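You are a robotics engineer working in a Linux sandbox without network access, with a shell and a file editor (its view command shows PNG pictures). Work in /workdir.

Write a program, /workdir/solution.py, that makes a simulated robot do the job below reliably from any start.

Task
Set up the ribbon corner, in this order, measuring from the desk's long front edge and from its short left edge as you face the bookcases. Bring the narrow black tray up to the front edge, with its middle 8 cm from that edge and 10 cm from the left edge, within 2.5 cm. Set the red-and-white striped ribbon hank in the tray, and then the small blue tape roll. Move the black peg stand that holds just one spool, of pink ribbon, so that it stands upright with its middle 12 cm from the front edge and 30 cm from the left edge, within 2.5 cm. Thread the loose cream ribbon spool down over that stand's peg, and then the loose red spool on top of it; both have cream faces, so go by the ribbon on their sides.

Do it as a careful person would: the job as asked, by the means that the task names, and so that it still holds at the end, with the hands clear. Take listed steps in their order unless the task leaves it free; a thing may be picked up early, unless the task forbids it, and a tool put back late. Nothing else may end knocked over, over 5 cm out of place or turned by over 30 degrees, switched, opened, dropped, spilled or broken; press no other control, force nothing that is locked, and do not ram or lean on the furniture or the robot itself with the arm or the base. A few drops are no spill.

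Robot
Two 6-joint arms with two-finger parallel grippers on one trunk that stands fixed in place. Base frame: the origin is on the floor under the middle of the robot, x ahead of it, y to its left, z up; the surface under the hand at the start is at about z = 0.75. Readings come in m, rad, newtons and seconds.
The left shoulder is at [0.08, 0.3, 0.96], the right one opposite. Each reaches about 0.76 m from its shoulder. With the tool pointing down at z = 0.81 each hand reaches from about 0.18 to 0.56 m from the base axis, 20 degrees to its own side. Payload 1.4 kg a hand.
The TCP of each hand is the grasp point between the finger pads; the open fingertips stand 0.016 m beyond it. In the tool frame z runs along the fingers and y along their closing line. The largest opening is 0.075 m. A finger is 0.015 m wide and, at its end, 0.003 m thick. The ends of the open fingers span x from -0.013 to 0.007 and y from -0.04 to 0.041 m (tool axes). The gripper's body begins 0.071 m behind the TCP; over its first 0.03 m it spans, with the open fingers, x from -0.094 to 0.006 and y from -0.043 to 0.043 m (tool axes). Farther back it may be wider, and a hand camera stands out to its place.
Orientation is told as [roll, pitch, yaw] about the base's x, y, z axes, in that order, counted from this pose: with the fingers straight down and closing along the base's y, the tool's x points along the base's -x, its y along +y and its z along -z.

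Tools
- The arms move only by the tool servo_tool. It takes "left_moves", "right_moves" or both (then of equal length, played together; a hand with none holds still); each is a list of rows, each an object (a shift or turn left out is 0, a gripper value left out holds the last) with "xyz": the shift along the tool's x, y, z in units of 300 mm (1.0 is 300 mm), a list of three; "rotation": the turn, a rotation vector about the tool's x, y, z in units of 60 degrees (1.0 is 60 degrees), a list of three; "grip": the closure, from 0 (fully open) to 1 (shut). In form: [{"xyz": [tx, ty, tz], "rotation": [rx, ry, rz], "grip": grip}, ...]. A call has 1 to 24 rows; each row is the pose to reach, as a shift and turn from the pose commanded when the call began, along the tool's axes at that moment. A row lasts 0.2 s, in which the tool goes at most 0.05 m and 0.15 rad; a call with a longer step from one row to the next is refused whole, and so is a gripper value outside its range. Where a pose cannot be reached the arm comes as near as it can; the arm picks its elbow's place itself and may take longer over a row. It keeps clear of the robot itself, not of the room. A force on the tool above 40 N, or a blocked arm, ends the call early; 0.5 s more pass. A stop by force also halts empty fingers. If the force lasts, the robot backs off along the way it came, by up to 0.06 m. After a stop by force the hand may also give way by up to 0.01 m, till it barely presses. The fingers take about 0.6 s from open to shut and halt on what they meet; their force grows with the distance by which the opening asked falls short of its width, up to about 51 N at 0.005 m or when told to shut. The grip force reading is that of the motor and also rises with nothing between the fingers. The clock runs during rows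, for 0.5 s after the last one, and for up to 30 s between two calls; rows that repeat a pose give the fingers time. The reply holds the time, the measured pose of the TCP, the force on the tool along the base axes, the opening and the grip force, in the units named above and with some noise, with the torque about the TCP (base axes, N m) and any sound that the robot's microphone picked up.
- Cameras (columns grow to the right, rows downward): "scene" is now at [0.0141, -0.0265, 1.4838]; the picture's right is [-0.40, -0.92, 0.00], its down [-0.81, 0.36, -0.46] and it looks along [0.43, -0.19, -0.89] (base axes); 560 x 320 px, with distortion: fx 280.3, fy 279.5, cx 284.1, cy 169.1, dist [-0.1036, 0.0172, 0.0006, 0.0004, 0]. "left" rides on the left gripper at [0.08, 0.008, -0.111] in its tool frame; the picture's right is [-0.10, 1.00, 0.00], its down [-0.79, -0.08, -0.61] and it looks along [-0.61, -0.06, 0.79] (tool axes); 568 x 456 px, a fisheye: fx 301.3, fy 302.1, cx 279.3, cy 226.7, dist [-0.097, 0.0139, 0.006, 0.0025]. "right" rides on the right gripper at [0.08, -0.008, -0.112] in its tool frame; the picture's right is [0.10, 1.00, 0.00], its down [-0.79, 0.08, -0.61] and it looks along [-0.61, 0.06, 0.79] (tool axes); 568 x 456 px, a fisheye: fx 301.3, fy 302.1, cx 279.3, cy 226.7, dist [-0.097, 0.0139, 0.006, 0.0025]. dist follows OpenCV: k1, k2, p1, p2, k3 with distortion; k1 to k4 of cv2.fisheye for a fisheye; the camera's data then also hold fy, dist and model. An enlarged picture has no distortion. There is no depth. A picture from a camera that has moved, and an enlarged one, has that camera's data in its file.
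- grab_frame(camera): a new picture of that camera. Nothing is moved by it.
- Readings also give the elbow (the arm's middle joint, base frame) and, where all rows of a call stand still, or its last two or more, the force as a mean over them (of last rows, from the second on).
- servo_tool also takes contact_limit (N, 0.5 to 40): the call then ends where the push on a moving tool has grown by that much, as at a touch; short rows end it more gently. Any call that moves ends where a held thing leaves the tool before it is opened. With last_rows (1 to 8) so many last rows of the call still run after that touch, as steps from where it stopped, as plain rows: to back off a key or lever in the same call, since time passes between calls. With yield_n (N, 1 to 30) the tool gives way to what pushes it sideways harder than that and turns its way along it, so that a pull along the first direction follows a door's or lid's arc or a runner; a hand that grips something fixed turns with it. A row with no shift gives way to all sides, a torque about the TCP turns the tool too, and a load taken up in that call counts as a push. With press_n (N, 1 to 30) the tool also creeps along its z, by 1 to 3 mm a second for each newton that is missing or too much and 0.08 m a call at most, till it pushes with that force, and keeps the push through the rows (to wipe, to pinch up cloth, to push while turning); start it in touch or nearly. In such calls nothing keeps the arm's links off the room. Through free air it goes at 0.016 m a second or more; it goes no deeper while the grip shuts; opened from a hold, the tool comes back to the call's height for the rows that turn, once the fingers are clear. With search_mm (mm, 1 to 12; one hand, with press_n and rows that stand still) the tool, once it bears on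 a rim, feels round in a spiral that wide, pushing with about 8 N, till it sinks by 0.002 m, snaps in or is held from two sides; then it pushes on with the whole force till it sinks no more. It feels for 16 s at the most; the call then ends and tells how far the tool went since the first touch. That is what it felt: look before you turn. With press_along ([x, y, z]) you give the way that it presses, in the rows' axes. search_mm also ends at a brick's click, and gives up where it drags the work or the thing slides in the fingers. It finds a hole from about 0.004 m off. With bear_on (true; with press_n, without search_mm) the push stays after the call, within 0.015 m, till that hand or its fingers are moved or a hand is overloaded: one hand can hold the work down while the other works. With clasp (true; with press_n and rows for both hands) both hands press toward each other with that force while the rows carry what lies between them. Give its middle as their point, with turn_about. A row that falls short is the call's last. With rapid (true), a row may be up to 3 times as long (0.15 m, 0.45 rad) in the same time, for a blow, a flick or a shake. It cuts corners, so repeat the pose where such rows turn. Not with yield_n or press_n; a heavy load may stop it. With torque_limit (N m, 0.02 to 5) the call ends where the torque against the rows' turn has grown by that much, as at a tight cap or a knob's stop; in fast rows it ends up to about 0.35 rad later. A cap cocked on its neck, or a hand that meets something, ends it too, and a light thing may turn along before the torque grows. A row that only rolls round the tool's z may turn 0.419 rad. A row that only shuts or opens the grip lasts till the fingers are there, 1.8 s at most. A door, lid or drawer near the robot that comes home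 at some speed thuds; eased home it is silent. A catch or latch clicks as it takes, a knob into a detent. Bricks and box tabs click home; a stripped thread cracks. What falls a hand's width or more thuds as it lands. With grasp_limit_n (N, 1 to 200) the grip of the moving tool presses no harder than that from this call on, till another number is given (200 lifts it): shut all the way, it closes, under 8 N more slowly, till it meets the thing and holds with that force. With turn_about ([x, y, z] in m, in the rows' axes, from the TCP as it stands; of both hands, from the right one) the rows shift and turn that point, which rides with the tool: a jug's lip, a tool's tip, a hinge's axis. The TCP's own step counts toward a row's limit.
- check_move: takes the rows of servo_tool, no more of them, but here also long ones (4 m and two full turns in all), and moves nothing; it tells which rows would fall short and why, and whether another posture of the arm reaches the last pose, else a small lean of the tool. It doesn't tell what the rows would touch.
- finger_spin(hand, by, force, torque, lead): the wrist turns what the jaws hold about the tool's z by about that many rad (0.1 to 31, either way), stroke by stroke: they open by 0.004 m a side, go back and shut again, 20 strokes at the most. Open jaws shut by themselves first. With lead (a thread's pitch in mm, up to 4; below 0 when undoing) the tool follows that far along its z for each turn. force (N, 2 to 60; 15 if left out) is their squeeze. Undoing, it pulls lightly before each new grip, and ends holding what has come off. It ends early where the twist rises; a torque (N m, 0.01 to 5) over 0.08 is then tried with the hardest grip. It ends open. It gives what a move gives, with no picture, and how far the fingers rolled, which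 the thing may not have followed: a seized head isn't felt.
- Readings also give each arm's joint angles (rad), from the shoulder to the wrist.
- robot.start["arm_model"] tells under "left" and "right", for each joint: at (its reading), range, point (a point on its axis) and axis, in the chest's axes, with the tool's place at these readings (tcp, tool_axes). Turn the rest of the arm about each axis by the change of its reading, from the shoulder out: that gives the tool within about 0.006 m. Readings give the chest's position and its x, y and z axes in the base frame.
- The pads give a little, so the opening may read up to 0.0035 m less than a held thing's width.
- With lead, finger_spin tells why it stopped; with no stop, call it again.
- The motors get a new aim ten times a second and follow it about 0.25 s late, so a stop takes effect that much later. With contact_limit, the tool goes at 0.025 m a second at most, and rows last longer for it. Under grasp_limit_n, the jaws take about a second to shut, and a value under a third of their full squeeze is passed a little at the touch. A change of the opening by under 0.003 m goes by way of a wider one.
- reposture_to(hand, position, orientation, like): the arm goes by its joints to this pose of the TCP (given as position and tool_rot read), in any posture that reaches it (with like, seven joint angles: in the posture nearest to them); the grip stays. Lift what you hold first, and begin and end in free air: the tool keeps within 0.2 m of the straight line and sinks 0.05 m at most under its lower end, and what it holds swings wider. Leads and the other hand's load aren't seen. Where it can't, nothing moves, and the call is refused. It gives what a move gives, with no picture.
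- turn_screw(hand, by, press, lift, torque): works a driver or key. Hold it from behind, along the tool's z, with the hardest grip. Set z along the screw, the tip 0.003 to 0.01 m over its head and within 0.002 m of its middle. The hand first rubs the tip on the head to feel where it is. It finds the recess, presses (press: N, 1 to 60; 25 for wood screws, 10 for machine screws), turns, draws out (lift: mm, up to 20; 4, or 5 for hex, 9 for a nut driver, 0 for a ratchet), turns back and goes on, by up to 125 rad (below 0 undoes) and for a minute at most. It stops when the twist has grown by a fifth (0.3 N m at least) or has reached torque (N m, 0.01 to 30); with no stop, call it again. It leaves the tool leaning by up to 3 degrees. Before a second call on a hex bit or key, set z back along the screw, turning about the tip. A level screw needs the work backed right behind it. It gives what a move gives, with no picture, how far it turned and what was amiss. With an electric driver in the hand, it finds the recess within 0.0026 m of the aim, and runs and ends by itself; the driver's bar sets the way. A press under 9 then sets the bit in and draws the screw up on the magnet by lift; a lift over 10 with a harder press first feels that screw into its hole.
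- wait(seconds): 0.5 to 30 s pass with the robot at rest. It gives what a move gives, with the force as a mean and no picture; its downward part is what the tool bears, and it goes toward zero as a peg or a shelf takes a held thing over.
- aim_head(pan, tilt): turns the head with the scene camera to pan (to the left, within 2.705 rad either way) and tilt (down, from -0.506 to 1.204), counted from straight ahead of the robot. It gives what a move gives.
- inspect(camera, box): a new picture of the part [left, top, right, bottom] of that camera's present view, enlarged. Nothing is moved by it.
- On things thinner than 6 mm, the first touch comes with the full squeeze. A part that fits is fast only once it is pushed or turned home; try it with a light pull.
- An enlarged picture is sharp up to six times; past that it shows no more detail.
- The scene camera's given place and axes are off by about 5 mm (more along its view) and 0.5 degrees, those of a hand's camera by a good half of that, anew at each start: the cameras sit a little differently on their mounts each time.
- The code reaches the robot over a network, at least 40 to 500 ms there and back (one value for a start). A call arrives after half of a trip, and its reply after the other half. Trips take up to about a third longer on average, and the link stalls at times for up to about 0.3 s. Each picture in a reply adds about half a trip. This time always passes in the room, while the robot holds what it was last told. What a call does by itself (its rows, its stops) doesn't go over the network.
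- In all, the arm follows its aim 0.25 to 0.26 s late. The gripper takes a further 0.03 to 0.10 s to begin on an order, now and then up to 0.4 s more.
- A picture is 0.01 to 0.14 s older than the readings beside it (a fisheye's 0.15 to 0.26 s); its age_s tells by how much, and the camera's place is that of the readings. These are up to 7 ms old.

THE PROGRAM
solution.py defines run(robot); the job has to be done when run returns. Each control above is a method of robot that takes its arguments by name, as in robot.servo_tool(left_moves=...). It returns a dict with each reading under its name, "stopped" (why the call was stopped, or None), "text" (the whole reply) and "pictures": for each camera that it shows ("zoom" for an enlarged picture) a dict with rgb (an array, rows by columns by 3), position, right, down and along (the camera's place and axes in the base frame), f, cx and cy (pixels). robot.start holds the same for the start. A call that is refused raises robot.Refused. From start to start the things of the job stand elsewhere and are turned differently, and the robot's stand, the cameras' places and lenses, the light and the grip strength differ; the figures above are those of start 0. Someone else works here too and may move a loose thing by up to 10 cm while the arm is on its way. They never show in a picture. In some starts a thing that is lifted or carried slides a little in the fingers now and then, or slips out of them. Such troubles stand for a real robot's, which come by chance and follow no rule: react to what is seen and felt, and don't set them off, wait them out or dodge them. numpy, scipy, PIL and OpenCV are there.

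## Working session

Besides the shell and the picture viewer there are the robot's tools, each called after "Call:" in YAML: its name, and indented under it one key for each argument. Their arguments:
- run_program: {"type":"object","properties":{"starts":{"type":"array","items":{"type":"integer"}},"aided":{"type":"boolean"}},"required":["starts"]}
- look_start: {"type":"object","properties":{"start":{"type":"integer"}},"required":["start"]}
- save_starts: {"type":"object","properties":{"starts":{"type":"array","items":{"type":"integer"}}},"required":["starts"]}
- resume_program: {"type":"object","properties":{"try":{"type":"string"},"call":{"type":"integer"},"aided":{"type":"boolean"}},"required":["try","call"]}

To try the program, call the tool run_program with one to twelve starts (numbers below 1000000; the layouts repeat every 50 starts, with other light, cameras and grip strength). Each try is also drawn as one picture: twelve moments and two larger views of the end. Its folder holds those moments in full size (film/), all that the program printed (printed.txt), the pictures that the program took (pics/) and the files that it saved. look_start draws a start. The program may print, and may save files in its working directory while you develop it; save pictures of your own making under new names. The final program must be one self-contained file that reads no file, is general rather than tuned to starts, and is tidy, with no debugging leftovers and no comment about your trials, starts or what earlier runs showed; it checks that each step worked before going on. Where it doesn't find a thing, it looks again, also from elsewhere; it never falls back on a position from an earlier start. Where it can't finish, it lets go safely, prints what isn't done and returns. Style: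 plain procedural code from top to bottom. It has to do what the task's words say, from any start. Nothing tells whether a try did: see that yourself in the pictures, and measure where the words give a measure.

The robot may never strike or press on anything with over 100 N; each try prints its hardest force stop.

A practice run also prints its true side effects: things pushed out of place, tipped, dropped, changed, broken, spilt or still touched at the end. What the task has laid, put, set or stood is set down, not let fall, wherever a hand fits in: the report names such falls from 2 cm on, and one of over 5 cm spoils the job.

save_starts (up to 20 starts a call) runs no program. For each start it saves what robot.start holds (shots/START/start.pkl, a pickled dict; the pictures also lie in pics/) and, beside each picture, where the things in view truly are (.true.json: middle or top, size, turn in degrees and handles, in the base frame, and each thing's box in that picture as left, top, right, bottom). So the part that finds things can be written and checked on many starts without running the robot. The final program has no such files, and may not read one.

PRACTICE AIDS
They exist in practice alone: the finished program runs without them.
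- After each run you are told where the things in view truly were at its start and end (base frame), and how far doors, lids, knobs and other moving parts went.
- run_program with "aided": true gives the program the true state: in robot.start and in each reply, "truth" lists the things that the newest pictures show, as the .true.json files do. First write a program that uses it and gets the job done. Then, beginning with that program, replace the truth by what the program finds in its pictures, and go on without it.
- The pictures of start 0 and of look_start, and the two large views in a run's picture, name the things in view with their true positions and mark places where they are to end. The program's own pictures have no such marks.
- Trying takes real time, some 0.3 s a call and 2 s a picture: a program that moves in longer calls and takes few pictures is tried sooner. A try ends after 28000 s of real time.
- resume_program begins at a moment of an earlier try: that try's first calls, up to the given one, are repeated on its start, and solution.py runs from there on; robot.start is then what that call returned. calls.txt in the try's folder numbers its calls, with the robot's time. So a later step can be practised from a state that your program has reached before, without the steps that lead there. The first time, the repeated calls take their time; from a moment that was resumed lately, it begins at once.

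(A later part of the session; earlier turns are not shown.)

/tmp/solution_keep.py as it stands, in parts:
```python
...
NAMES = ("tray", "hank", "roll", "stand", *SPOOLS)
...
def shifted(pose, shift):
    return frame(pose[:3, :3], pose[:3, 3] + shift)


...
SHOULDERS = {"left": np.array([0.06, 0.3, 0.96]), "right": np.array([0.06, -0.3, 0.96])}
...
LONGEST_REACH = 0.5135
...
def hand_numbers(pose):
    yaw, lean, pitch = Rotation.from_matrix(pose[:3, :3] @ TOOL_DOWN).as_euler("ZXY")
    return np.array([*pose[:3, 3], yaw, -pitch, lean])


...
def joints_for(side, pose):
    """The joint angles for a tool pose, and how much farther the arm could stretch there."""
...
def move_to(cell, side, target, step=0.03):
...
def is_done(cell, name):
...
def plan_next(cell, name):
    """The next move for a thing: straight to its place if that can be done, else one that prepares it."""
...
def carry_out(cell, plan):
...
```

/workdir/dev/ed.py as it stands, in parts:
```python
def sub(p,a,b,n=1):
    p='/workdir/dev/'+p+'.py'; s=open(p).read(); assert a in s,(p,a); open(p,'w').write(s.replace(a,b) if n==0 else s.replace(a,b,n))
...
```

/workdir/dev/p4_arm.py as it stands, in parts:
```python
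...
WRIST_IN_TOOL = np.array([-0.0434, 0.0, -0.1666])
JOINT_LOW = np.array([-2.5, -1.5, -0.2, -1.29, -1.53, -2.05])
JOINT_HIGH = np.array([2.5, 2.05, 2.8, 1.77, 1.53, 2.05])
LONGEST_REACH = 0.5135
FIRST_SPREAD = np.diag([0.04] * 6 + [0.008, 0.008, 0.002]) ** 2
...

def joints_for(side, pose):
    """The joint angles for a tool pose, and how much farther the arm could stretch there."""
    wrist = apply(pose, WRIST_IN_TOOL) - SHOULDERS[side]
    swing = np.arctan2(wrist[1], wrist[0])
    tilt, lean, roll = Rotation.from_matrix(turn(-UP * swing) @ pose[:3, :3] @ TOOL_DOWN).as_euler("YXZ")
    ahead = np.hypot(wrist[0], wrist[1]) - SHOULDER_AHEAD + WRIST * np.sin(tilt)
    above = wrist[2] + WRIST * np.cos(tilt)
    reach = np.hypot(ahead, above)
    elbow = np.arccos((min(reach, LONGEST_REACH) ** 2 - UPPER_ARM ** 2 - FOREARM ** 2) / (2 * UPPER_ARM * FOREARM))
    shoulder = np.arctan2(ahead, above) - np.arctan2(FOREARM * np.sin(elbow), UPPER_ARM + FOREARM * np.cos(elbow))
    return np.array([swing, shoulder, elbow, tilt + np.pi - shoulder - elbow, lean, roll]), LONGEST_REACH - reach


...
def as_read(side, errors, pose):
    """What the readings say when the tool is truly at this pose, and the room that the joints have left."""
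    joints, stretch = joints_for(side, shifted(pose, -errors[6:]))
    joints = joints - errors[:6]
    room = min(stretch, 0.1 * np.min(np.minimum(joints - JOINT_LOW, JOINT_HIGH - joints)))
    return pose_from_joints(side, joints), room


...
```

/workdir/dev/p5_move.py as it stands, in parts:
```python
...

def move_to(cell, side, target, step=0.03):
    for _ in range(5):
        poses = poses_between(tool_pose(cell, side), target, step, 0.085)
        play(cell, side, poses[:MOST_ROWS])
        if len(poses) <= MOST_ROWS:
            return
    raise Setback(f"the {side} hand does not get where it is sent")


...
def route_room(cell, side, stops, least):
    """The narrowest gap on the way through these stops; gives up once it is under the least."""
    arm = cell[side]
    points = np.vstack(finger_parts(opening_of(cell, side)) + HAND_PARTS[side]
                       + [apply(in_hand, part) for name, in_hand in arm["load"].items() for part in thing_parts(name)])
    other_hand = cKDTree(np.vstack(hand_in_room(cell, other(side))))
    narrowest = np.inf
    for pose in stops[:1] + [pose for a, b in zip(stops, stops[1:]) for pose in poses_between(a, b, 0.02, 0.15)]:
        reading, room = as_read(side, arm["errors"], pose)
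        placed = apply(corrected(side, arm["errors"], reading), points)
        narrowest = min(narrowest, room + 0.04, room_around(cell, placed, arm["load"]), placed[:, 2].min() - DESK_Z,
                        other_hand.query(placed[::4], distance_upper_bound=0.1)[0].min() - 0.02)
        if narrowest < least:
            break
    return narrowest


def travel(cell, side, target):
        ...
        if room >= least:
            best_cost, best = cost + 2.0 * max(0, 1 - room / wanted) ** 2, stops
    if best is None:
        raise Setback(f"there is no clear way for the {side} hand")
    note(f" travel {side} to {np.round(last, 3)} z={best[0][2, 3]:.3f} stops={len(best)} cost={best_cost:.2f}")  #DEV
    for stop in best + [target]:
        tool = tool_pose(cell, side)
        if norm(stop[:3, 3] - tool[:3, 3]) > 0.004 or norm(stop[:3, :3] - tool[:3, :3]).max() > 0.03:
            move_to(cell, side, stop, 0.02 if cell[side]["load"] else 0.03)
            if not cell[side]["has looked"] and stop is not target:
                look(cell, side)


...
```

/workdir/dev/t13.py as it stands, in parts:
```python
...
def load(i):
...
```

```bash
cd /workdir; cat dev/p7_plan.py
```

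```text
# ---------------------------------------------------------------- choosing a grip

def grip_at(spot, yaw, pitch):
    """The tool with its fingertips round a spot, their lowest corner at the spot's height."""
    pose = hand_pose(np.zeros(3), yaw, pitch)
    tips = apply(pose, [[x, 0, 0.016] for x in (0.007 * np.clip(pitch / 0.5, -1, 1), -0.007, 0.007)])
    return shifted(pose, spot - np.array([*tips[0, :2], tips[:, 2].min()]))


def grips_for(name):
    """Ways to hold a thing: the tool's pose in its frame, the width held, the opening before, a cost."""
    kind = kind_of(name)
    low = 0.003 - REST_HEIGHT[kind]
    forward = np.radians([0, 15, 28, 38, 45, 50])
    around = np.radians(np.arange(0, 360, 15))
    along, across = (0.0, np.pi), (np.pi / 2, -np.pi / 2)
    if kind == "tray":
        end = TRAY_SIZE[1] / 2 - TRAY_WALL / 2
        ways = [([0, 0, low], across, forward[:3], TRAY_SIZE[0], WIDE_OPEN, 0.0)]
        ways += [([x, y, low + TRAY_FLOOR], along, forward, TRAY_WALL, 0.026, 0.6 + 20 * abs(x))
                 for x in (-0.01, 0.0, 0.01) for y in (-end, end)]
    elif kind == "hank":
        ways = [([0, 0, low], along, forward, HANK_SIZE[1], 0.046, 0.0), ([0, 0, low + 0.0025], across, forward, HANK_SIZE[0], 0.066, 0.0)]
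    elif kind == "roll":
        ways = [([0, 0, low], around, forward, 2 * ROLL_RADIUS, 0.054, 0.0)]
    elif kind == "spool":
        ways = [([0, 0, low], around, [-0.35, -0.28, *forward[:5]], 2 * SPOOL_RADIUS, WIDE_OPEN, 0.0)]
    else:
        ways = [([0, 0, STAND_HEIGHT - 0.035], around, forward[1:], 2 * PEG_RADIUS, 0.04, 0.0)]
    return [{"tool": grip_at(spot, yaw, pitch), "width": width, "opening": opening, "cost": cost + max(pitch, 0) ** 2}
            for spot, yaws, pitches, width, opening, cost in ways for yaw in yaws for pitch in pitches]


def posture_cost(cell, side, tool, opening, touched, rise=0.025):
    """How awkward a pose is for an arm; infinite where it is out of reach or something is in the way."""
    room = min(as_read(side, cell[side]["errors"], shifted(tool, UP * z))[1] for z in (0.0, rise))
    if room < 0:
        return np.inf
    fingers = np.vstack(finger_parts(opening))
    body = apply(tool, np.vstack(HAND_PARTS[side] + [fingers[fingers[:, 2] < -0.04]]))
    gap = min(room_around(cell, apply(tool, fingers), touched), room_around(cell, body, touched[:1]),
              room_around(cell, body[:-np.sum(fingers[:, 2] < -0.04)], touched[:1]), body[:, 2].min() - DESK_Z - 0.003)
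    if gap < 0.004:
        return np.inf
    return 3 * max(0, 1 - room / 0.035) ** 2 + 4 * max(0, 1 - gap / 0.022) ** 2


def carrying_cost(cell, side, start, end):
    """Carrying costs more the farther the hand turns, and most where it would be out of reach halfway."""
    first, last = hand_numbers(start), hand_numbers(end)
    halfway = hand_pose((first + last)[:3] / 2 + UP * 0.04, *(first + last)[3:] / 2)
    return 0.1 * abs(last[3] - first[3]) + 3.0 * (as_read(side, cell[side]["errors"], halfway)[1] < 0)


def plan_transfer(cell, name, goals, extra_cost=None, support=None, rise=0.025):
    """The best hand, grip and goal for moving a thing in one go, or None; goals are (pose, cost)."""
    thing = cell["things"][name]
    picks = [(grip["cost"] + posture_cost(cell, side, thing @ grip["tool"], grip["opening"], [name]), side, grip)
             for side in SHOULDERS for grip in grips_for(name)]
    best_cost, best, known = np.inf, None, {}
    for pick_cost, side, grip in sorted(picks, key=lambda pick: pick[0]):
        if pick_cost >= best_cost:
            break
        for goal, goal_cost in goals:
            tool = goal @ grip["tool"]
            cost = pick_cost + goal_cost + (extra_cost(cell, side, tool, grip["width"]) if extra_cost else 0.0)
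            if cost < best_cost:
                key = (side, *np.round(tool[:3].ravel(), 4))
                if key not in known:
                    known[key] = posture_cost(cell, side, tool, min(grip["width"] + 0.01, WIDE_OPEN), [name, support], rise)
                cost += known[key]
            if cost < best_cost:
                cost += carrying_cost(cell, side, thing @ grip["tool"], tool)
            if cost < best_cost:
                best_cost, best = cost, dict(grip, name=name, side=side, goal=goal, cost=cost)
    note(f" plan {name}: cost {best_cost:.2f} " + ("" if best is None else f"{best['side']} pick {np.round(hand_numbers(thing @ best['tool']), 3)} place {np.round(hand_numbers(best['goal'] @ best['tool']), 3)} width {best['width']}"))  #DEV
    return best


def turned_goals(name, pose, cost=0.0):
    """A goal in all the turns that come to the same for this thing."""
    yaws = (0, 180) if name in ("tray", "hank") else np.arange(0, 360, 15)
    return [(pose @ upright(np.zeros(3), yaw), cost) for yaw in np.radians(yaws)]


def goal_pose(cell, name):
    return cell["desk"] @ upright([*GOALS[name], REST_HEIGHT[name]])


def free_spots(cell, name):
    """Places on the desk to set a thing aside, clear of the other things and of the goals; the handiest first."""
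    outline = np.vstack(thing_parts(name))
    carried = [name, *riders_on(cell, name)]
    spots = []
    for x, y in product(np.arange(0.07, 0.33, 0.035), np.arange(-0.53, -0.05, 0.035)):
        pose = cell["desk"] @ upright([x, y, REST_HEIGHT[kind_of(name)]])
        points = apply(pose, outline)
        gaps = [distance_to(placed, goal_pose(cell, placed), points) for placed in GOALS]
        gap = min(*gaps, room_around(cell, points, carried), -apply(inverse(cell["desk"]), points)[:, 1].max())
        shift = norm(pose[:2, 3] - cell["things"][name][:2, 3])
        if gap > 0.02 and shift > 0.03:
            spots.append((pose, 30 * max(0, 0.06 - gap) + 2 * shift + 8 * abs(pose[0, 3] - 0.45)))
    yaws = (0, 30, -30, 60, -60) if name in ("tray", "hank") else (0,)
    goals = [goal for (pose, cost), yaw in product(spots, np.radians(yaws))
             for goal in turned_goals(name, pose @ upright(np.zeros(3), yaw), cost + abs(yaw))]
    return sorted(goals, key=lambda goal: goal[1])


def compartments(cell, name):
    """The tray's free compartments; the hank best takes the middle one and leaves either end to the roll."""
    taken = [cell["things"][rider] for rider in riders_on(cell, "tray") if rider != name]
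    goals = []
    for place in (-1, 0, 1):
        pose = cell["things"]["tray"] @ upright([0, place * COMPARTMENT_SPACING, TRAY_FLOOR + REST_HEIGHT[name] - REST_HEIGHT["tray"]])
        if all(norm((pose - rider)[:2, 3]) > 0.033 for rider in taken):
            goals += turned_goals(name, pose, float((place == 0) == (name == "roll")))
    return goals


def compartment_cost(cell, side, tool, width):
    """The jaws have to close across the tray, where they find room, and the camera has to see the tray's near end."""
    tray = inverse(tool) @ cell["things"]["tray"]
    across, end_in_view = abs(tray[1, 0]) > 0.99, tray[0, 3] < 0.03
    steep = tool[2, 2] < -0.85 or width != HANK_SIZE[0]
    return 0.0 if across and end_in_view and steep else np.inf


def seat_pose(cell, name):
    below = sum(rider != name for rider in riders_on(cell, "stand"))
    return shifted(cell["things"]["stand"], UP * (STACK_BASE + (below + 0.5) * SPOOL_HEIGHT))


def threading_cost(cell, side, tool, width):
    """The gripper has to lean away from the peg, and best does so square to the head camera's view."""
    lean, ahead = unit(-tool[:2, 2]), unit((tool[:3, 3] - cell["scene lens"]["position"])[:2])
    return 2 * (lean @ ahead) ** 2 if tool[2, 0] > 0.25 and lean[1] * np.sign(SHOULDERS[side][1]) > 0.8 else np.inf


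# ---------------------------------------------------------------- choosing the next move

def is_done(cell, name):
    things = cell["things"]
    if name not in things:
        return False
    if name in GOALS:
        return norm((things[name] - goal_pose(cell, name))[:2, 3]) < (0.017 if riders_on(cell, name) else 0.012)
    return name in riders_on(cell, "tray") if name in ("hank", "roll") else is_threaded(things, name)


def imagined(cell, without=(), **moved):
    """The cell as it would be without some things and with others moved."""
    cell = dict(cell, things={name: pose for name, pose in cell["things"].items() if name not in without})
    for name, pose in moved.items():
        record(cell, name, pose)
    return cell


def plan_step(cell, name):
    """How to bring a thing to its place in one go, or None."""
    if name in SPOOLS:
        return plan_transfer(cell, name, turned_goals(name, seat_pose(cell, name)), threading_cost, None, STAND_HEIGHT - 0.01)
    if name not in GOALS:
        return plan_transfer(cell, name, compartments(cell, name), compartment_cost, "tray")
    goal, carried = goal_pose(cell, name), [name, *riders_on(cell, name)]
    gaps = [distance_to(name, goal, np.vstack(thing_in_room(cell, thing))) for thing in cell["things"] if thing not in carried]
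    return plan_transfer(cell, name, turned_goals(name, goal)) if all(gap > 0.007 for gap in gaps) else None


def plan_aside(cell, thing, planner, name, without=()):
    """How to set a thing aside so that the planner then finds a way for the named one, or None."""
    goals = free_spots(cell, thing)
    for _ in range(6):
        plan = plan_transfer(cell, thing, goals)
        if plan is None or planner(imagined(cell, without, **{thing: plan["goal"]}), name):
            return plan and dict(plan, aside=True)
        goals = [(pose, cost) for pose, cost in goals if norm((pose - plan["goal"])[:2, 3]) > 0.05]
    return None


def plan_detour(cell, name):
    """How to bring a thing to a spot where a hand can take it as its place needs, or None."""
    return plan_aside(cell, name, plan_step, name)


def plan_clearing(cell, name, planner):
    """How to set aside one of the loose things that stand in the planner's way, or None."""
    things = cell["things"]
    blockers = [thing for thing in things if thing != name and not is_done(cell, thing)]
    if not planner(imagined(cell, blockers), name):
        return None
    for thing in sorted(blockers, key=lambda thing: -norm((things[thing] - things[name])[:2, 3])):
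        others = [blocker for blocker in blockers if blocker != thing]
        if planner(imagined(cell, others), name):
            blockers = others
    for thing in blockers:
        plan = plan_aside(cell, thing, planner, name, [blocker for blocker in blockers if blocker != thing])
        if plan:
            return plan
    return None


def plan_next(cell, name):
    """The next move for a thing: straight to its place if that can be done, else one that prepares it."""
    if name not in cell["things"]:
        raise Setback(f"the {name} was not found")
    for planner in (plan_step, plan_detour):
        plan = planner(cell, name) or plan_clearing(cell, name, planner)
        if plan:
            return plan
    raise Setback(f"no hand can take the {name}")
```

```bash
cd /workdir; cat dev/p8_task.py; cat dev/t13.py
```

```text
# ---------------------------------------------------------------- taking and setting down

def find_again(cell, side, name):
    """Looks whether a thing still lies about where it was."""
    before = cell["things"][name]
    if not look(cell, side, name) and not look(cell, side, name):
        raise Setback(f"the {name} is not where it was")
    after = cell["things"][name]
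    if norm(after[:3, 3] - before[:3, 3]) > 0.03 or abs(yaw_of(after @ inverse(before))) > 0.3:
        raise Setback(f"the {name} has been moved")


def check_hold(cell, plan):
    opening = opening_of(cell, plan["side"])
    if not max(plan["width"] - 0.006, 0.0004) < opening < plan["width"] + 0.005:
        raise Setback(f"the {plan['name']} is not well between the fingers")


def pick_up(cell, plan):
    name, side, things = plan["name"], plan["side"], cell["things"]
    depth = max(part[:, 2].max() for part in thing_parts(name)) - apply(plan["tool"], finger_parts(0)[0])[:, 2].min()

    def over_thing(height):
        return shifted(things[name] @ plan["tool"], UP * height)

    def miss(height):
        return (inverse(tool_pose(cell, side)) @ over_thing(height))[:3, 3]

    travel(cell, side, over_thing(depth + 0.04))
    find_again(cell, side, name)
    move_to(cell, side, over_thing(depth + 0.015), 0.015)
    find_again(cell, side, name)
    set_opening(cell, side, plan["opening"])
    for _ in range(8):
        settle(cell, side, over_thing(depth + 0.005), 0.0012)
        find_again(cell, side, name)
        note(f"  over rim: miss {np.round(miss(depth + 0.005) * 1e3, 1)}")  #DEV
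        if abs(miss(depth + 0.005)[1]) > (plan["opening"] - plan["width"]) / 6 or norm(miss(depth + 0.005)) > 0.004:
            continue
        if lower(cell, side, over_thing(depth - 0.005)) and lower(cell, side, over_thing(0.001)):
            settle(cell, side, over_thing(0.0), 0.002, 2)
            seen = look(cell, side, name, closely=True) or look(cell, side, name)
            note(f"  at grip: seen={seen} miss {np.round(miss(0.0) * 1e3, 1)}")  #DEV
            if seen and norm(miss(0.0)) < 0.005:
                break
        move_to(cell, side, shifted(tool_pose(cell, side), UP * depth), 0.015)
    else:
        raise Setback(f"the fingers do not get round the {name}")
    set_opening(cell, side, 0.0)
    note(f"  shut: {opening_of(cell, side)} force {cell['reply'][side + '_gripper_force']}")  #DEV
    check_hold(cell, plan)
    tool = tool_pose(cell, side)
    in_hand = slide_between_pads(inverse(plan["tool"]), inverse(tool) @ things[name]) @ inverse(plan["tool"])
    cell[side]["load"] = {carried: in_hand @ inverse(things[name]) @ things[carried] for carried in [name, *riders_on(cell, name)]}
    cell[side].update({"load width": plan["width"], "taken from": tool @ in_hand})
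    move_to(cell, side, shifted(tool, UP * 0.02), 0.01)
    check_hold(cell, plan)
    look_at_load(cell, side)


def release(cell, side, gap):
    cell[side]["load"] = {}
    set_opening(cell, side, opening_of(cell, side) + gap)


def withdraw(cell, side, height=0.035):
    move_to(cell, side, shifted(tool_pose(cell, side), UP * height), 0.01)
    set_opening(cell, side, WIDE_OPEN)


def set_down(cell, plan):
    """Sets the load on the desk."""
    name, side = plan["name"], plan["side"]

    def over_goal(height):
        return shifted(plan["goal"] @ inverse(cell[side]["load"][name]), UP * height)

    travel(cell, side, over_goal(0.02))
    check_hold(cell, plan)
    look(cell, side)
    look_at_load(cell, side)
    settle(cell, side, over_goal(0.007), 0.002, 3)
    look(cell, side)
    settle(cell, side, over_goal(0.0), 0.002, 2)
    check_hold(cell, plan)
    riders = {rider: inverse(cell["things"][name]) @ cell["things"][rider] for rider in list(cell[side]["load"])[1:]}
    release(cell, side, 0.016)
    record(cell, name, cell["things"][name])
    cell["things"].update({rider: cell["things"][name] @ pose for rider, pose in riders.items()})
    withdraw(cell, side, 0.05 if name == "stand" else 0.03)


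def with_fingertips_at(tool, height):
    """The tool raised or lowered so that its fingertips are this high over the desk."""
    return shifted(tool, UP * (DESK_Z + height - apply(tool, np.vstack(finger_parts(0.04)))[:, 2].min()))


def tuck_in_hank(cell, side):
    """Draws the fingers together just over the hank, which nudges an end that lies on the rim into the tray."""
    settle(cell, side, with_fingertips_at(tool_pose(cell, side), TRAY_FLOOR + HANK_SIZE[2] + 0.003), 0.0015, 3)
    set_opening(cell, side, HANK_SIZE[0] - 0.011)
    set_opening(cell, side, HANK_SIZE[0] + 0.01)


def set_in_tray(cell, plan):
    """Lines the load up over its compartment and lowers it in, as far as there is room for the fingers."""
    name, side, things = plan["name"], plan["side"], cell["things"]
    in_tray = inverse(things["tray"]) @ plan["goal"]
    rim = TRAY_SIZE[2] - TRAY_FLOOR

    def over_goal(height):
        return shifted(things["tray"] @ aim @ inverse(cell[side]["load"][name]), UP * height)

    def measure():
        check_hold(cell, plan)
        find_again(cell, side, "tray")
        offset = (inverse(things["tray"]) @ things[name] - aim)[:3, 3]
        note(f"  over compartment: {np.round(offset * 1e3, 1)}")  #DEV
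        return offset

    def line_up():
        for _ in range(4):
            settle(cell, side, over_goal(rim + 0.012), 0.002, 2)
            look_at_load(cell, side)
            measure()
            lower(cell, side, over_goal(rim + 0.003))
            if norm(measure()[:2]) < 0.0015:
                return

    aim = in_tray
    travel(cell, side, over_goal(rim + 0.018))
    for shift in (0.0, 0.002, -0.002, 0.0, 0.004, -0.004):
        aim = shifted(in_tray, [0, shift, 0])
        line_up()
        lowest = 0.001 if name == "roll" else (with_fingertips_at(over_goal(0.0), TRAY_SIZE[2]) - over_goal(0.0))[2, 3]
        lower(cell, side, over_goal(lowest))
        if measure()[2] < max(lowest + 0.003, 0.6 * rim):
            break
    else:
        raise Setback(f"the {name} does not go into the tray")
    release(cell, side, 0.005 if name == "roll" else 0.014)
    record(cell, name, things[name])
    if name == "hank":
        snap(take_picture(cell, side, surroundings(cell, name)), name, things[name], "released")  #DEV
        tuck_in_hank(cell, side)
    withdraw(cell, side)
    look(cell, side, name)
    snap(take_picture(cell, side, surroundings(cell, name)), name, things[name], "set")  #DEV


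# ---------------------------------------------------------------- threading a spool

def peg_picture(cell, camera, stand):
    return take_picture(cell, camera, apply(stand, np.vstack([ring(0.045, 0.0), ring(0.045, STAND_HEIGHT + 0.055)])))


def watch_peg(cell, plan):
    """Brings the free hand's camera to where it will look in between the holding fingers.

    Returns how that camera and the head's each see the stand.
    """
    side, things = other(plan["side"]), cell["things"]
    yaw = hand_numbers(plan["goal"] @ plan["tool"])[3]
    options = []
    for pitch, distance in product(np.radians([45, 35]), (0.26, 0.24)):
        pose = hand_pose(np.zeros(3), yaw, pitch)
        eye = apply(things["stand"], UP * STAND_HEIGHT) + distance * (turn(UP * yaw) @ [-1, 0, 0.48])
        pose = shifted(pose, eye - apply(pose, cell[side]["lens"]["position"]))
        options.append((posture_cost(cell, side, pose, WIDE_OPEN, [], 0.0), pose))
    cost, pose = min(options, key=lambda option: option[0])
    if cost == np.inf:
        raise Setback("the peg cannot be watched from the side")
    travel(cell, side, pose)
    find_again(cell, side, "stand")
    shape, watches = partial(bare_stand_edges, threaded=len(riders_on(cell, "stand"))), []
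    for camera in (side, "scene"):
        view = peg_picture(cell, camera, things["stand"])
        stand = match(view, "stand", [things["stand"]], 0.02, things, tilt=0.03, height=0.01)[0]
        stand, share, _ = fit(view, shape, stand, 0.002, 0.02, 0.005, spin=0.001)
        snap(view, "stand", stand, f"peg {share:.2f}", shape)  #DEV
        if share < GOOD_SHARE["stand"]:
            raise Setback("the peg is not in clear sight")
        watches.append({"camera": camera, "shape": shape, "stand": stand, "bias": stand @ inverse(things["stand"]), "reach": 0.02})
    return watches


def sight_spool(cell, name, watch):
    """Fits the held spool and the stand in one camera's picture.

    Returns the camera's place, the line of sight to the hole's lower mouth and the spool's axis, all
    counted from the stand's foot and peg; or None.
    """
    view = peg_picture(cell, watch["camera"], watch["stand"])
    spool_view = view if watch["camera"] == "scene" else dict(view, hidden=np.zeros_like(view["hidden"]))
    spool = slide_to_match(spool_view, whole_spool_edges, [watch["bias"] @ cell["things"][name]], watch["reach"])
    spool, spool_share, _ = fit(spool_view, whole_spool_edges, spool, 0.003, 0.03, depth=0.005, spin=0.001)
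    snap(spool_view, "spool", spool, f"spool {spool_share:.2f}", whole_spool_edges)  #DEV
    hide(view, [apply(spool, part) for part in thing_parts(name)])
    stand, stand_share, _ = fit(view, watch["shape"], watch["stand"], 0.004, 0.002, 0.0002, spin=0.001)
    snap(view, "stand", stand, f"peg {stand_share:.2f}", watch["shape"])  #DEV
    if min(spool_share, stand_share) < 0.5:
        watch["reach"] = 0.02
        return None
    watch.update(stand=frame(watch["stand"][:3, :3], stand[:3, 3]), bias=spool @ inverse(cell["things"][name]), reach=0.006)
    from_stand = inverse(frame(turn_onto(UP, stand[:3, 2]), stand[:3, 3]))
    eye, mouth = apply(from_stand, [view["position"], apply(spool, -UP * SPOOL_HEIGHT / 2)])
    note(f"   {watch['camera']}: on stand {np.round(mouth * 1e3, 1)} axis {np.round(np.degrees(from_stand[:3, :3] @ spool[:3, 2])[:2], 1)} stand {np.round(stand[:3, 3], 4)} shares {spool_share:.2f} {stand_share:.2f}")  #DEV
    return eye, mouth - eye, from_stand[:3, :3] @ spool[:3, 2]


def measure_spool(cell, plan, watches):
    """Where the spool's hole is, counted from the stand's foot, and the turn that sets the spool square to the peg."""
    for _ in range(3):
        check_hold(cell, plan)
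        sights = [sight_spool(cell, plan["name"], watch) for watch in watches]
        if all(sight is not None for sight in sights):
            eyes, lines, axes = np.swapaxes(sights, 0, 1)
            ways = np.linalg.solve((lines[:, :2] * [[1], [-1]]).T, (eyes[1] - eyes[0])[:2])
            mouth = eyes[0] + ways[0] * lines[0]
            note(f"  spool at {np.round(mouth * 1e3, 2)} (scene z {1e3 * (eyes[1] + ways[1] * lines[1])[2]:.1f}) force {cell['reply'][plan['side'] + '_wrist_force']}")  #DEV
            return mouth, turn_vector(turn_onto(axes.mean(0), UP))
        look_at_load(cell, plan["side"])
    raise Setback("the spool and the peg are not both in sight")


def thread(cell, plan, watches):
    """Lines the held spool up with the peg as two cameras see them, and lowers it to its seat."""
    name, side, things = plan["name"], plan["side"], cell["things"]
    seat = seat_pose(cell, name)[2, 3] - SPOOL_HEIGHT / 2 - DESK_Z

    def on_axis(height):
        pivot = apply(things[name], -UP * SPOOL_HEIGHT / 2)
        rotation = turn(levelling * (norm(levelling) > 0.025))
        return frame(rotation, pivot - rotation @ pivot + UP * height - mouth) @ tool_pose(cell, side)

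    travel(cell, side, shifted(plan["goal"], UP * (STAND_HEIGHT - seat + 0.022)) @ inverse(cell[side]["load"][name]))
    mouth, levelling = measure_spool(cell, plan, watches)
    for _ in range(10):
        settle(cell, side, on_axis(STAND_HEIGHT + 0.014), 0.002, 2)
        mouth, levelling = measure_spool(cell, plan, watches)
        lower(cell, side, on_axis(STAND_HEIGHT + 0.003))
        mouth, levelling = measure_spool(cell, plan, watches)
        if norm(mouth[:2]) < 0.0012:
            lower(cell, side, on_axis(STAND_HEIGHT - 0.007))
            mouth, levelling = measure_spool(cell, plan, watches)
            if mouth[2] < STAND_HEIGHT - 0.003 and norm(mouth[:2]) < 0.0025:
                break
    else:
        raise Setback(f"the {name} does not go onto the peg")
    for target in [on_axis(height) for height in np.linspace(mouth[2], seat + 0.001, 7)[1:]]:
        if settle(cell, side, target, 0.002, 2)[2] < -0.006:
            raise Setback(f"the {name} sticks on the peg")
    release(cell, side, 0.02)
    things[name] = seat_pose(cell, name)
    tool = tool_pose(cell, side)
    move_to(cell, side, shifted(tool, -0.05 * tool[:3, 2]), 0.008)
    move_to(cell, side, shifted(tool, -0.12 * tool[:3, 2]), 0.02)


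# ---------------------------------------------------------------- the job

def carry_out(cell, plan):
    if "aside" in plan or plan["name"] in GOALS:
        pick_up(cell, plan)
        set_down(cell, plan)
    elif plan["name"] in SPOOLS:
        watches = watch_peg(cell, plan)
        pick_up(cell, plan)
        thread(cell, plan, watches)
    else:
        pick_up(cell, plan)
        set_in_tray(cell, plan)


def put_back(cell, side):
    """Feels whether a hand still has its load, and if so takes it off the peg and back to where it lay."""
    arm, things = cell[side], cell["things"]
    if not arm["load"]:
        return
    name, in_hand = next(iter(arm["load"].items()))
    set_opening(cell, side, 0.0)
    if opening_of(cell, side) < 0.4 * arm["load width"]:
        lost, arm["load"] = arm["load"], {}
        if is_threaded(things, name):
            things[name] = seat_pose(cell, name)
        else:
            cell["things"] = {thing: pose for thing, pose in things.items() if thing not in lost}
        return
    if is_threaded(things, name):
        rise = max(DESK_Z + STAND_HEIGHT + SPOOL_HEIGHT - things[name][2, 3], 0.0)
        move_to(cell, side, shifted(tool_pose(cell, side), UP * rise), 0.008)
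    tool = arm["taken from"] @ inverse(in_hand)
    travel(cell, side, shifted(tool, UP * 0.02))
    lower(cell, side, tool, 0.005)


def open_hand(cell, side):
    if cell[side]["load"] or opening_of(cell, side) < WIDE_OPEN - 0.003:
        release(cell, side, 0.008)
        withdraw(cell, side)


def let_go(cell):
    """Puts back what a hand still holds, and lifts it clear."""
    for side, action in product(SHOULDERS, (put_back, open_hand)):
        try:
            action(cell, side)
        except (Setback, cell["robot"].Refused) as trouble:
            print(f"While letting go: {trouble}")


def new_cell(robot):
    """All that the program knows: the last readings, the desk, the things, and each arm's state."""
    start = robot.start
    cell = {"robot": robot, "reply": start, "desk": None, "parcels": None, "things": {}}
    for side in SHOULDERS:
        reading = read_pose(start, side)
        cell[side] = {"errors": np.zeros(9), "spread": FIRST_SPREAD, "has looked": False, "confirmed": None,
                      "joints": joints_for(side, reading)[0], "lead": np.zeros(6),
                      "mount": np.eye(4), "mount share": 0.6, "load": {}, "load width": None, "taken from": None,
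                      "lens": moved_view(start["pictures"][side], inverse(reading))}
    return cell


def run(robot):
    if "left" not in robot.start.get("pictures", {}): robot.start["pictures"] = {side: robot.grab_frame(camera=side)["pictures"][side] for side in SHOULDERS}  #DEV
    cell = new_cell(robot)
    _DEV["cell"] = cell  #DEV
    for rounds_left in range(ROUNDS, -1, -1):
        try:
            if cell["desk"] is None:
                get_bearings(cell)
            survey(cell)
            to_do = [name for name in NAMES if not is_done(cell, name)]
            if not to_do:
                print("The ribbon corner is set up.")
                return
            if rounds_left:
                note(f"STEP {to_do[0]}")  #DEV
                carry_out(cell, plan_next(cell, to_do[0]))
        except (Setback, robot.Refused) as trouble:
            print(f"Trying again: {trouble}")
            note(f"SETBACK {trouble}")  #DEV
            let_go(cell)
    print("Not done:", ", ".join(name for name in NAMES if not is_done(cell, name)))
import os,sys
os.chdir('/tmp'); exec(open('/workdir/solution.py').read()); os.chdir('/workdir'); exec(open('dev/tools.py').read())
def note(t): pass
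class Rb: pass
def load(i):
    rb=Rb(); rb.start=pickle.load(open(f'shots/{i}/start.pkl','rb')); cell=new_cell(rb)
    T=[]
    for c in ('scene','left','right'): T+=json.load(open(f'shots/{i}/pics/000_{c}.true.json'))['things']
    g=lambda n:list({tuple(x['centre']):x for x in T if x['name']==n and 'centre' in x}.values())
    dk=g('white packing desk')[0]; cell['desk']=upright([dk['centre'][0]-0.475,dk['centre'][1]+1.15,0.75])
    sp=sorted([s for s in g('ribbon spool') if s['centre'][2]<0.765],key=lambda s:s['centre'][0])
    for n,t in zip(NAMES,[g('ribbon tray')[0],g('striped ribbon hank')[0],g('washi tape roll')[0],g('tall ribbon stand')[0],sp[1],sp[0]]):
        record(cell,n,upright(t['centre'],np.radians(t['yaw'])))
    cell['scene lens']=prepared(rb.start['pictures']['scene'])
    cell['parcels']=find_parcels(cell['scene lens'],cell['desk'])
    return cell
if __name__=='__main__' and len(sys.argv)>1:
  LOG=[]
  def pick_up(cell,plan): 
    h=hand_numbers(cell['things'][plan['name']]@plan['tool']); p=hand_numbers(plan['goal']@plan['tool'])
    LOG.append(f"{plan['name'][:5]}:{plan['side'][0]} p{np.degrees(h[4]):.0f} y{np.degrees(h[3]):.0f}>{np.degrees(p[3]):.0f} c{plan['cost']:.1f}"+('*' if 'aside' in plan else ''))
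  def fin(cell,plan): cell['things'][plan['name']]=plan['goal']
  set_down=fin
  def set_in_tray(cell,plan): fin(cell,plan)
  def thread(cell,plan,watches): fin(cell,plan)
  def watch_peg(cell,side): pass
  for i in range(int(sys.argv[1]),int(sys.argv[2])):
    cell=load(i); LOG.clear(); t0=time.time()
    for _ in range(10):
        todo=[n for n in NAMES if not is_done(cell,n)]
        if not todo: break
        try: carry_out(cell,plan_next(cell,todo[0]))
        except Setback as e: LOG.append(str(e)); break
    print(i,len(LOG),'|'.join(LOG),'%.0fs'%(time.time()-t0),flush=True)
```

```bash
cd /workdir; cp -r dev dev_bak_0715; cat dev/ed.py; cat dev/build.py; python3 - <<'E'
exec(open('dev/ed.py').read())
sub('p4_arm','JOINT_LOW = np.array([-2.5, -1.5, -0.2, -1.29, -1.53, -2.05])','JOINT_LOW = np.array([-2.5, -1.5, 0.37, -1.29, -1.53, -2.05])')
sub('p4_arm','LONGEST_REACH = 0.5135','FULL_REACH, STEADY_REACH = 0.515, 0.504')
sub('p4_arm','''def joints_for(side, pose):
    """The joint angles for a tool pose, and how much farther the arm could stretch there."""''','''def joints_for(side, pose, longest=FULL_REACH):
    """The joint angles for a tool pose, and how much farther the arm could stretch there."""''')
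sub('p4_arm','min(reach, LONGEST_REACH)','min(reach, longest)')
sub('p4_arm','lean, roll]), LONGEST_REACH - reach','lean, roll]), longest - reach')
sub('p4_arm','joints, stretch = joints_for(side, shifted(pose, -errors[6:]))','joints, stretch = joints_for(side, shifted(pose, -errors[6:]), STEADY_REACH)')
sub('p7_plan','3 * max(0, 1 - room / 0.035) ** 2','3 * max(0, 1 - room / 0.028) ** 2')
sub('p5_move','room + 0.04, room_around','room + 0.045, room_around')
sub('p5_move','def move_to(cell, side, target, step=0.03):','def move_to(cell, side, target, step=0.024):')
sub('p5_move','0.02 if cell[side]["load"] else 0.03)','0.02 if cell[side]["load"] else 0.024)')
E
python3 dev/build.py; (python3 dev/t13.py 0 20 > /tmp/a.txt & python3 dev/t13.py 20 40 > /tmp/b.txt; wait); cat /tmp/a.txt /tmp/b.txt
```

```text
def sub(p,a,b,n=1):
    p='/workdir/dev/'+p+'.py'; s=open(p).read(); assert a in s,(p,a); open(p,'w').write(s.replace(a,b) if n==0 else s.replace(a,b,n))
def between(p,a,b,new):
    p='/workdir/dev/'+p+'.py'; s=open(p).read(); i=s.index(a); j=s.index(b,i) if b else len(s); open(p,'w').write(s[:i]+new+s[j:])
import sys,re
final = len(sys.argv)>1 and sys.argv[1]=='final'
parts=['p1_geom','p2_fit','p3_find','p4_arm']+([] if final else ['devlog'])+['p5_move','p6_look','p7_plan','p8_task']
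src=''.join(open(f'/workdir/dev/{p}.py').read().rstrip('\n')+'\n\n\n' for p in parts).rstrip('\n')+'\n'
if final: src=''.join(l for l in src.splitlines(True) if not l.rstrip().endswith('#DEV'))
open('/workdir/solution.py','w').write(src)
compile(src,'solution.py','exec'); print(len(src.splitlines()),'lines')
1737 lines
0 6 tray:l p-0 y-90>-90 c0.0|hank:l p28 y42>-90 c0.5|roll:l p38 y-90>-90 c0.5|stand:r p28 y15>15 c0.2|cream:r p-16 y-75>-75 c2.9|red s:r p-16 y-75>-75 c2.9 1s
1 6 tray:l p-0 y-90>-90 c0.0|hank:l p-0 y49>-90 c0.2|roll:l p38 y-90>-90 c0.5|stand:r p28 y-0>-0 c0.2|cream:r p-20 y-75>-75 c2.7|red s:r p-20 y-75>-75 c2.7 1s
2 6 tray:l p38 y-0>-0 c1.1|hank:l p-0 y-121>-90 c0.1|roll:l p38 y-90>-90 c0.5|stand:r p28 y15>15 c0.2|cream:r p-16 y-75>-75 c2.9|red s:r p-16 y-75>-75 c2.9 1s
3 6 tray:l p28 y-0>-0 c5.1|hank:l p-0 y-74>-90 c0.0|roll:l p38 y-90>-90 c0.5|stand:r p15 y-0>-0 c0.1|cream:r p-20 y-75>-75 c2.7|red s:r p-20 y-75>-75 c2.7 1s
4 6 tray:l p15 y-0>-0 c0.7|hank:l p-0 y12>-90 c0.2|roll:r p38 y90>90 c0.5|stand:r p38 y-0>-0 c0.4|cream:r p-16 y-75>-75 c2.8|red s:r p-16 y-75>-75 c2.8 1s
5 6 tray:l p38 y-0>-0 c1.0|hank:l p-0 y-19>-90 c0.1|roll:l p38 y-90>-90 c0.5|stand:r p28 y-0>-0 c0.2|cream:r p-16 y-75>-75 c2.8|red s:r p-16 y-75>-75 c2.8 1s
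6 6 tray:l p45 y-0>-0 c1.5|hank:l p28 y-58>-90 c0.3|roll:l p38 y-90>-90 c0.5|stand:r p28 y-0>-0 c0.2|cream:r p-16 y-75>-75 c3.0|red s:r p-16 y-75>-75 c3.0 1s
7 6 tray:r p38 y-0>-0 c1.2|hank:l p28 y55>-90 c1.0|roll:l p38 y-90>-90 c0.5|stand:r p28 y-0>-0 c0.2|cream:r p-16 y-75>-75 c3.0|red s:r p-16 y-75>-75 c3.0 1s
8 6 tray:l p28 y-0>-0 c2.6|hank:l p15 y30>-90 c0.3|roll:l p38 y-90>-90 c0.5|stand:r p28 y-0>-0 c0.2|cream:r p-20 y-75>-75 c2.9|red s:r p-20 y-75>-75 c2.9 1s
9 6 tray:l p15 y-0>-0 c0.7|hank:l p-0 y-56>-90 c0.1|roll:l p38 y-90>-90 c0.5|stand:r p38 y-0>-0 c0.4|cream:r p-20 y-90>-75 c2.8|red s:r p-20 y-75>-75 c2.8 1s
10 6 tray:l p38 y-0>-0 c1.4|hank:l p-0 y-73>-90 c0.0|roll:l p38 y-60>-90 c0.5|stand:l p38 y-45>-45 c0.4|cream:r p-20 y-75>-75 c2.9|red s:r p-20 y-75>-75 c2.9 1s
11 6 tray:l p45 y-0>-0 c1.2|hank:l p-0 y52>90 c0.1|roll:r p38 y90>90 c0.5|stand:r p45 y15>15 c0.6|cream:r p-20 y-105>-75 c4.4|red s:r p-20 y-75>-75 c3.0 1s
12 7 tray:l p45 y-0>-0 c1.9|hank:l p38 y-31>-90 c1.4*|hank:l p28 y-90>-90 c0.2|roll:l p38 y-90>-90 c0.5|stand:r p38 y-0>-0 c0.4|cream:r p-20 y-105>-90 c2.8|red s:r p-20 y-90>-90 c2.7 1s
13 6 tray:l p50 y-0>-0 c3.6|hank:l p15 y-10>-90 c0.2|roll:l p38 y-90>-90 c0.5|stand:r p28 y-0>-0 c0.2|cream:r p-16 y-75>-75 c3.0|red s:r p-16 y-75>-75 c3.0 1s
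14 6 tray:l p28 y-0>-0 c0.8|hank:l p28 y32>-90 c2.0|roll:l p38 y-90>-90 c0.5|stand:r p38 y-0>-0 c0.4|cream:r p-16 y-90>-75 c2.8|red s:r p-20 y-75>-75 c3.0 1s
15 6 tray:l p38 y-0>-0 c1.3|hank:l p15 y-39>-90 c0.2|roll:r p38 y90>90 c0.5|stand:r p28 y15>15 c0.2|cream:r p-16 y-75>-75 c2.7|red s:r p-16 y-75>-75 c2.7 1s
16 6 tray:l p15 y-0>-0 c2.3|hank:l p-0 y-84>-90 c0.0|roll:l p38 y-90>-90 c0.5|stand:r p28 y-0>-0 c0.2|cream:r p-20 y-75>-75 c2.8|red s:r p-20 y-75>-75 c2.8 1s
17 6 tray:l p28 y-0>-0 c0.8|hank:l p15 y-82>-90 c0.1|roll:l p38 y-90>-90 c0.5|stand:r p28 y-0>-0 c0.2|cream:r p-20 y-90>-90 c2.8|red s:r p-20 y-90>-90 c2.8 1s
18 6 tray:l p28 y-0>-0 c0.8|hank:l p-0 y-122>-90 c0.1|roll:l p38 y-90>-90 c0.5|stand:r p28 y-0>-0 c0.2|cream:r p-16 y-75>-75 c2.7|red s:r p-16 y-75>-75 c2.7 1s
19 6 tray:l p15 y-90>-90 c0.1|hank:l p-0 y-76>-90 c0.0|roll:l p38 y-90>-90 c0.5|stand:r p28 y-0>-0 c0.2|cream:r p-20 y-75>-75 c2.8|red s:r p-20 y-75>-75 c2.8 1s
20 6 tray:l p45 y-0>-0 c1.8|hank:l p-0 y54>-90 c0.3|roll:l p38 y-90>-90 c0.5|stand:r p28 y-0>-0 c0.2|cream:r p-16 y-75>-75 c2.9|red s:r p-16 y-75>-75 c2.9 1s
21 8 stand:r p28 y15>15 c1.4*|tray:r p45 y-0>-0 c1.5|hank:l p38 y-43>-0 c1.4*|hank:l p28 y-90>-90 c0.2|roll:r p38 y30>90 c0.6|stand:r p15 y-0>-0 c0.1|cream:r p-20 y-90>-90 c2.8|red s:r p-20 y-90>-90 c2.8 1s
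22 6 tray:l p15 y-0>-0 c0.7|hank:l p-0 y-108>-90 c0.0|roll:l p38 y-90>-90 c0.5|stand:r p28 y15>15 c0.4|cream:r p-16 y-90>-75 c3.0|red s:r p-16 y-75>-75 c3.0 1s
23 6 tray:l p28 y-90>-90 c0.3|hank:l p-0 y-15>-90 c0.1|roll:r p38 y90>90 c0.5|stand:r p28 y15>15 c0.2|cream:r p-16 y-75>-75 c2.8|red s:r p-16 y-75>-75 c2.8 1s
24 6 tray:l p38 y-0>-0 c1.0|hank:l p15 y-41>-90 c0.2|roll:l p38 y-90>-90 c0.5|stand:r p28 y-0>-0 c0.2|cream:r p-16 y-75>-75 c3.0|red s:r p-16 y-75>-75 c3.0 1s
25 6 tray:l p-0 y-90>-90 c0.0|hank:l p-0 y-61>-90 c0.1|roll:l p38 y-90>-90 c0.5|stand:l p28 y-45>-45 c0.2|cream:r p-16 y-60>-60 c3.0|red s:r p-16 y-60>-60 c3.0 1s
26 6 tray:l p38 y-0>-0 c1.0|hank:l p-0 y-133>-90 c0.4|roll:l p38 y-90>-90 c0.5|stand:r p38 y-0>-0 c0.4|cream:r p-20 y-75>-75 c2.8|red s:r p-20 y-75>-75 c2.8 1s
27 6 tray:l p28 y-0>-0 c0.8|hank:l p-0 y-115>-90 c0.0|roll:l p38 y-90>-90 c0.5|stand:r p28 y-0>-0 c0.2|cream:r p-16 y-75>-75 c2.7|red s:r p-16 y-75>-75 c2.7 1s
28 6 tray:l p28 y-90>-90 c0.2|hank:l p-0 y-46>-90 c0.1|roll:l p28 y-90>-90 c0.5|stand:r p15 y-0>-0 c0.1|cream:r p-20 y-75>-75 c2.9|red s:r p-20 y-75>-75 c2.9 1s
29 6 tray:l p-0 y-90>-90 c0.0|hank:l p-0 y-115>-90 c0.0|roll:l p38 y-90>-90 c0.5|stand:r p28 y-0>-0 c0.2|cream:r p-20 y-75>-75 c2.7|red s:r p-20 y-75>-75 c2.7 1s
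30 6 tray:l p28 y-0>-0 c0.8|hank:l p28 y60>-90 c0.5|roll:r p38 y90>90 c0.5|stand:r p28 y30>30 c0.3|cream:r p-20 y-75>-75 c2.8|red s:r p-20 y-75>-75 c2.8 1s
31 7 tray:l p28 y-0>-0 c0.8|hank:l p28 y-30>-0 c1.3*|hank:l p28 y-90>-90 c0.3|roll:l p38 y-90>-90 c0.5|stand:r p38 y-0>-0 c0.4|cream:r p-16 y-90>-75 c2.9|red s:r p-20 y-75>-75 c3.1 1s
32 6 tray:l p28 y-0>-0 c2.6|hank:l p-0 y-119>-90 c0.1|roll:l p38 y-90>-90 c0.5|stand:r p15 y-0>-0 c0.1|cream:r p-20 y-75>-75 c2.8|red s:r p-20 y-75>-75 c2.8 1s
33 6 tray:l p15 y-90>-90 c0.2|hank:l p-0 y29>-90 c0.2|roll:r p38 y90>90 c0.5|stand:r p28 y-0>-0 c0.2|cream:r p-16 y-75>-75 c2.8|red s:r p-16 y-75>-75 c2.8 1s
34 7 tray:l p38 y-0>-0 c1.0|hank:l p28 y2>-0 c1.3*|hank:l p15 y-90>-90 c0.1|roll:l p38 y-90>-90 c0.5|stand:r p28 y15>15 c0.3|cream:r p-16 y-90>-75 c2.7|red s:r p-20 y-75>-75 c2.9 1s
35 6 tray:l p45 y-0>-0 c1.2|hank:l p15 y28>-90 c0.3|roll:l p38 y-90>-90 c0.5|stand:r p38 y15>15 c0.4|cream:r p-20 y-90>-75 c2.7|red s:r p-20 y-75>-75 c3.1 1s
36 6 tray:l p45 y-0>-0 c1.2|hank:l p28 y36>-90 c0.8|roll:l p38 y-60>-90 c0.5|stand:r p45 y-0>-0 c0.6|cream:r p-20 y-105>-75 c3.3|red s:r p-20 y-75>-75 c3.0 1s
37 6 tray:l p38 y-0>-0 c1.0|hank:l p15 y-73>-90 c0.1|roll:l p38 y-90>-90 c0.5|stand:r p28 y-0>-0 c0.2|cream:r p-16 y-75>-75 c2.9|red s:r p-16 y-75>-75 c2.9 1s
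38 6 tray:l p45 y-0>-0 c1.2|hank:l p28 y14>-90 c0.4|roll:l p38 y-75>-90 c0.5|stand:r p38 y-0>-0 c0.4|cream:r p-16 y-90>-75 c2.8|red s:r p-20 y-75>-75 c3.0 1s
39 6 tray:l p15 y-90>-90 c0.2|hank:l p-0 y-31>-90 c0.1|roll:l p38 y-90>-90 c0.5|stand:r p28 y-0>-0 c0.2|cream:r p-20 y-75>-75 c2.8|red s:r p-20 y-75>-75 c2.8 1s
```

```bash
cd /workdir; cat > dev/t33.py <<'E'
import sys
A,B=int(sys.argv[1]),int(sys.argv[2]); sys.argv=sys.argv[:1]
exec(open('/workdir/dev/t13.py').read())
LOG=[]
def pick_up(cell,plan): LOG.append(f"{plan['name'][:5]}:{plan['side'][0]} p{np.degrees(hand_numbers(cell['things'][plan['name']]@plan['tool'])[4]):.0f} c{plan['cost']:.1f}"+('*' if 'aside' in plan else ''))
def fin(cell,plan,w=None): cell['things'][plan['name']]=plan['goal']
set_down=set_in_tray=thread=fin
def watch_peg(cell,side): pass
rng=np.random.default_rng(A)
for i in range(A,B):
  base=load(i)
  for k in range(4):
    cell=dict(base,things=dict(base['things'])); LOG.clear()
    for s in SHOULDERS: cell[s]=dict(base[s],errors=np.r_[rng.normal(0,0.04,6),rng.normal(0,0.005,2),0])
    sh=np.r_[rng.normal(0,0.006,2),0]
    cell['things']={n:shifted(p,sh) for n,p in cell['things'].items()}; cell['desk']=shifted(cell['desk'],sh)
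    bad=False
    for _ in range(12):
        todo=[n for n in NAMES if not is_done(cell,n)]
        if not todo: break
        try: carry_out(cell,plan_next(cell,todo[0]))
        except Setback as e: LOG.append(str(e)); bad=True; break
    if bad or len(LOG)>7: print(i,k,len(LOG),'|'.join(LOG),np.round(np.degrees(cell['left']['errors'][:6])),np.round(base['things']['tray'][:2,3],3),flush=True)
E
(python3 dev/t33.py 0 20 > /tmp/a.txt & python3 dev/t33.py 20 40 > /tmp/b.txt; wait); cat /tmp/a.txt /tmp/b.txt
```

```text
21 0 8 stand:r p38 c1.5*|tray:r p50 c2.2|hank:l p38 c1.5*|hank:l p28 c0.3|roll:l p45 c0.7|stand:r p15 c0.1|cream:r p-16 c2.6|red s:r p-16 c2.6 [ 1.  1. -3. -5.  0. -1.] [ 0.684 -0.06 ]
21 1 8 stand:r p38 c1.5*|tray:r p45 c1.8|hank:l p38 c1.4*|hank:l p28 c0.3|roll:l p38 c0.7|stand:r p15 c0.1|cream:r p-20 c2.6|red s:r p-20 c2.6 [2. 3. 5. 1. 3. 1.] [ 0.684 -0.06 ]
21 3 8 stand:r p38 c1.4*|tray:r p50 c2.2|hank:l p38 c1.5*|hank:l p28 c0.2|roll:l p38 c0.6|stand:r p15 c0.1|cream:r p-16 c2.9|red s:r p-20 c3.0 [ 2. -1.  0. -1. -1. -4.] [ 0.684 -0.06 ]
```

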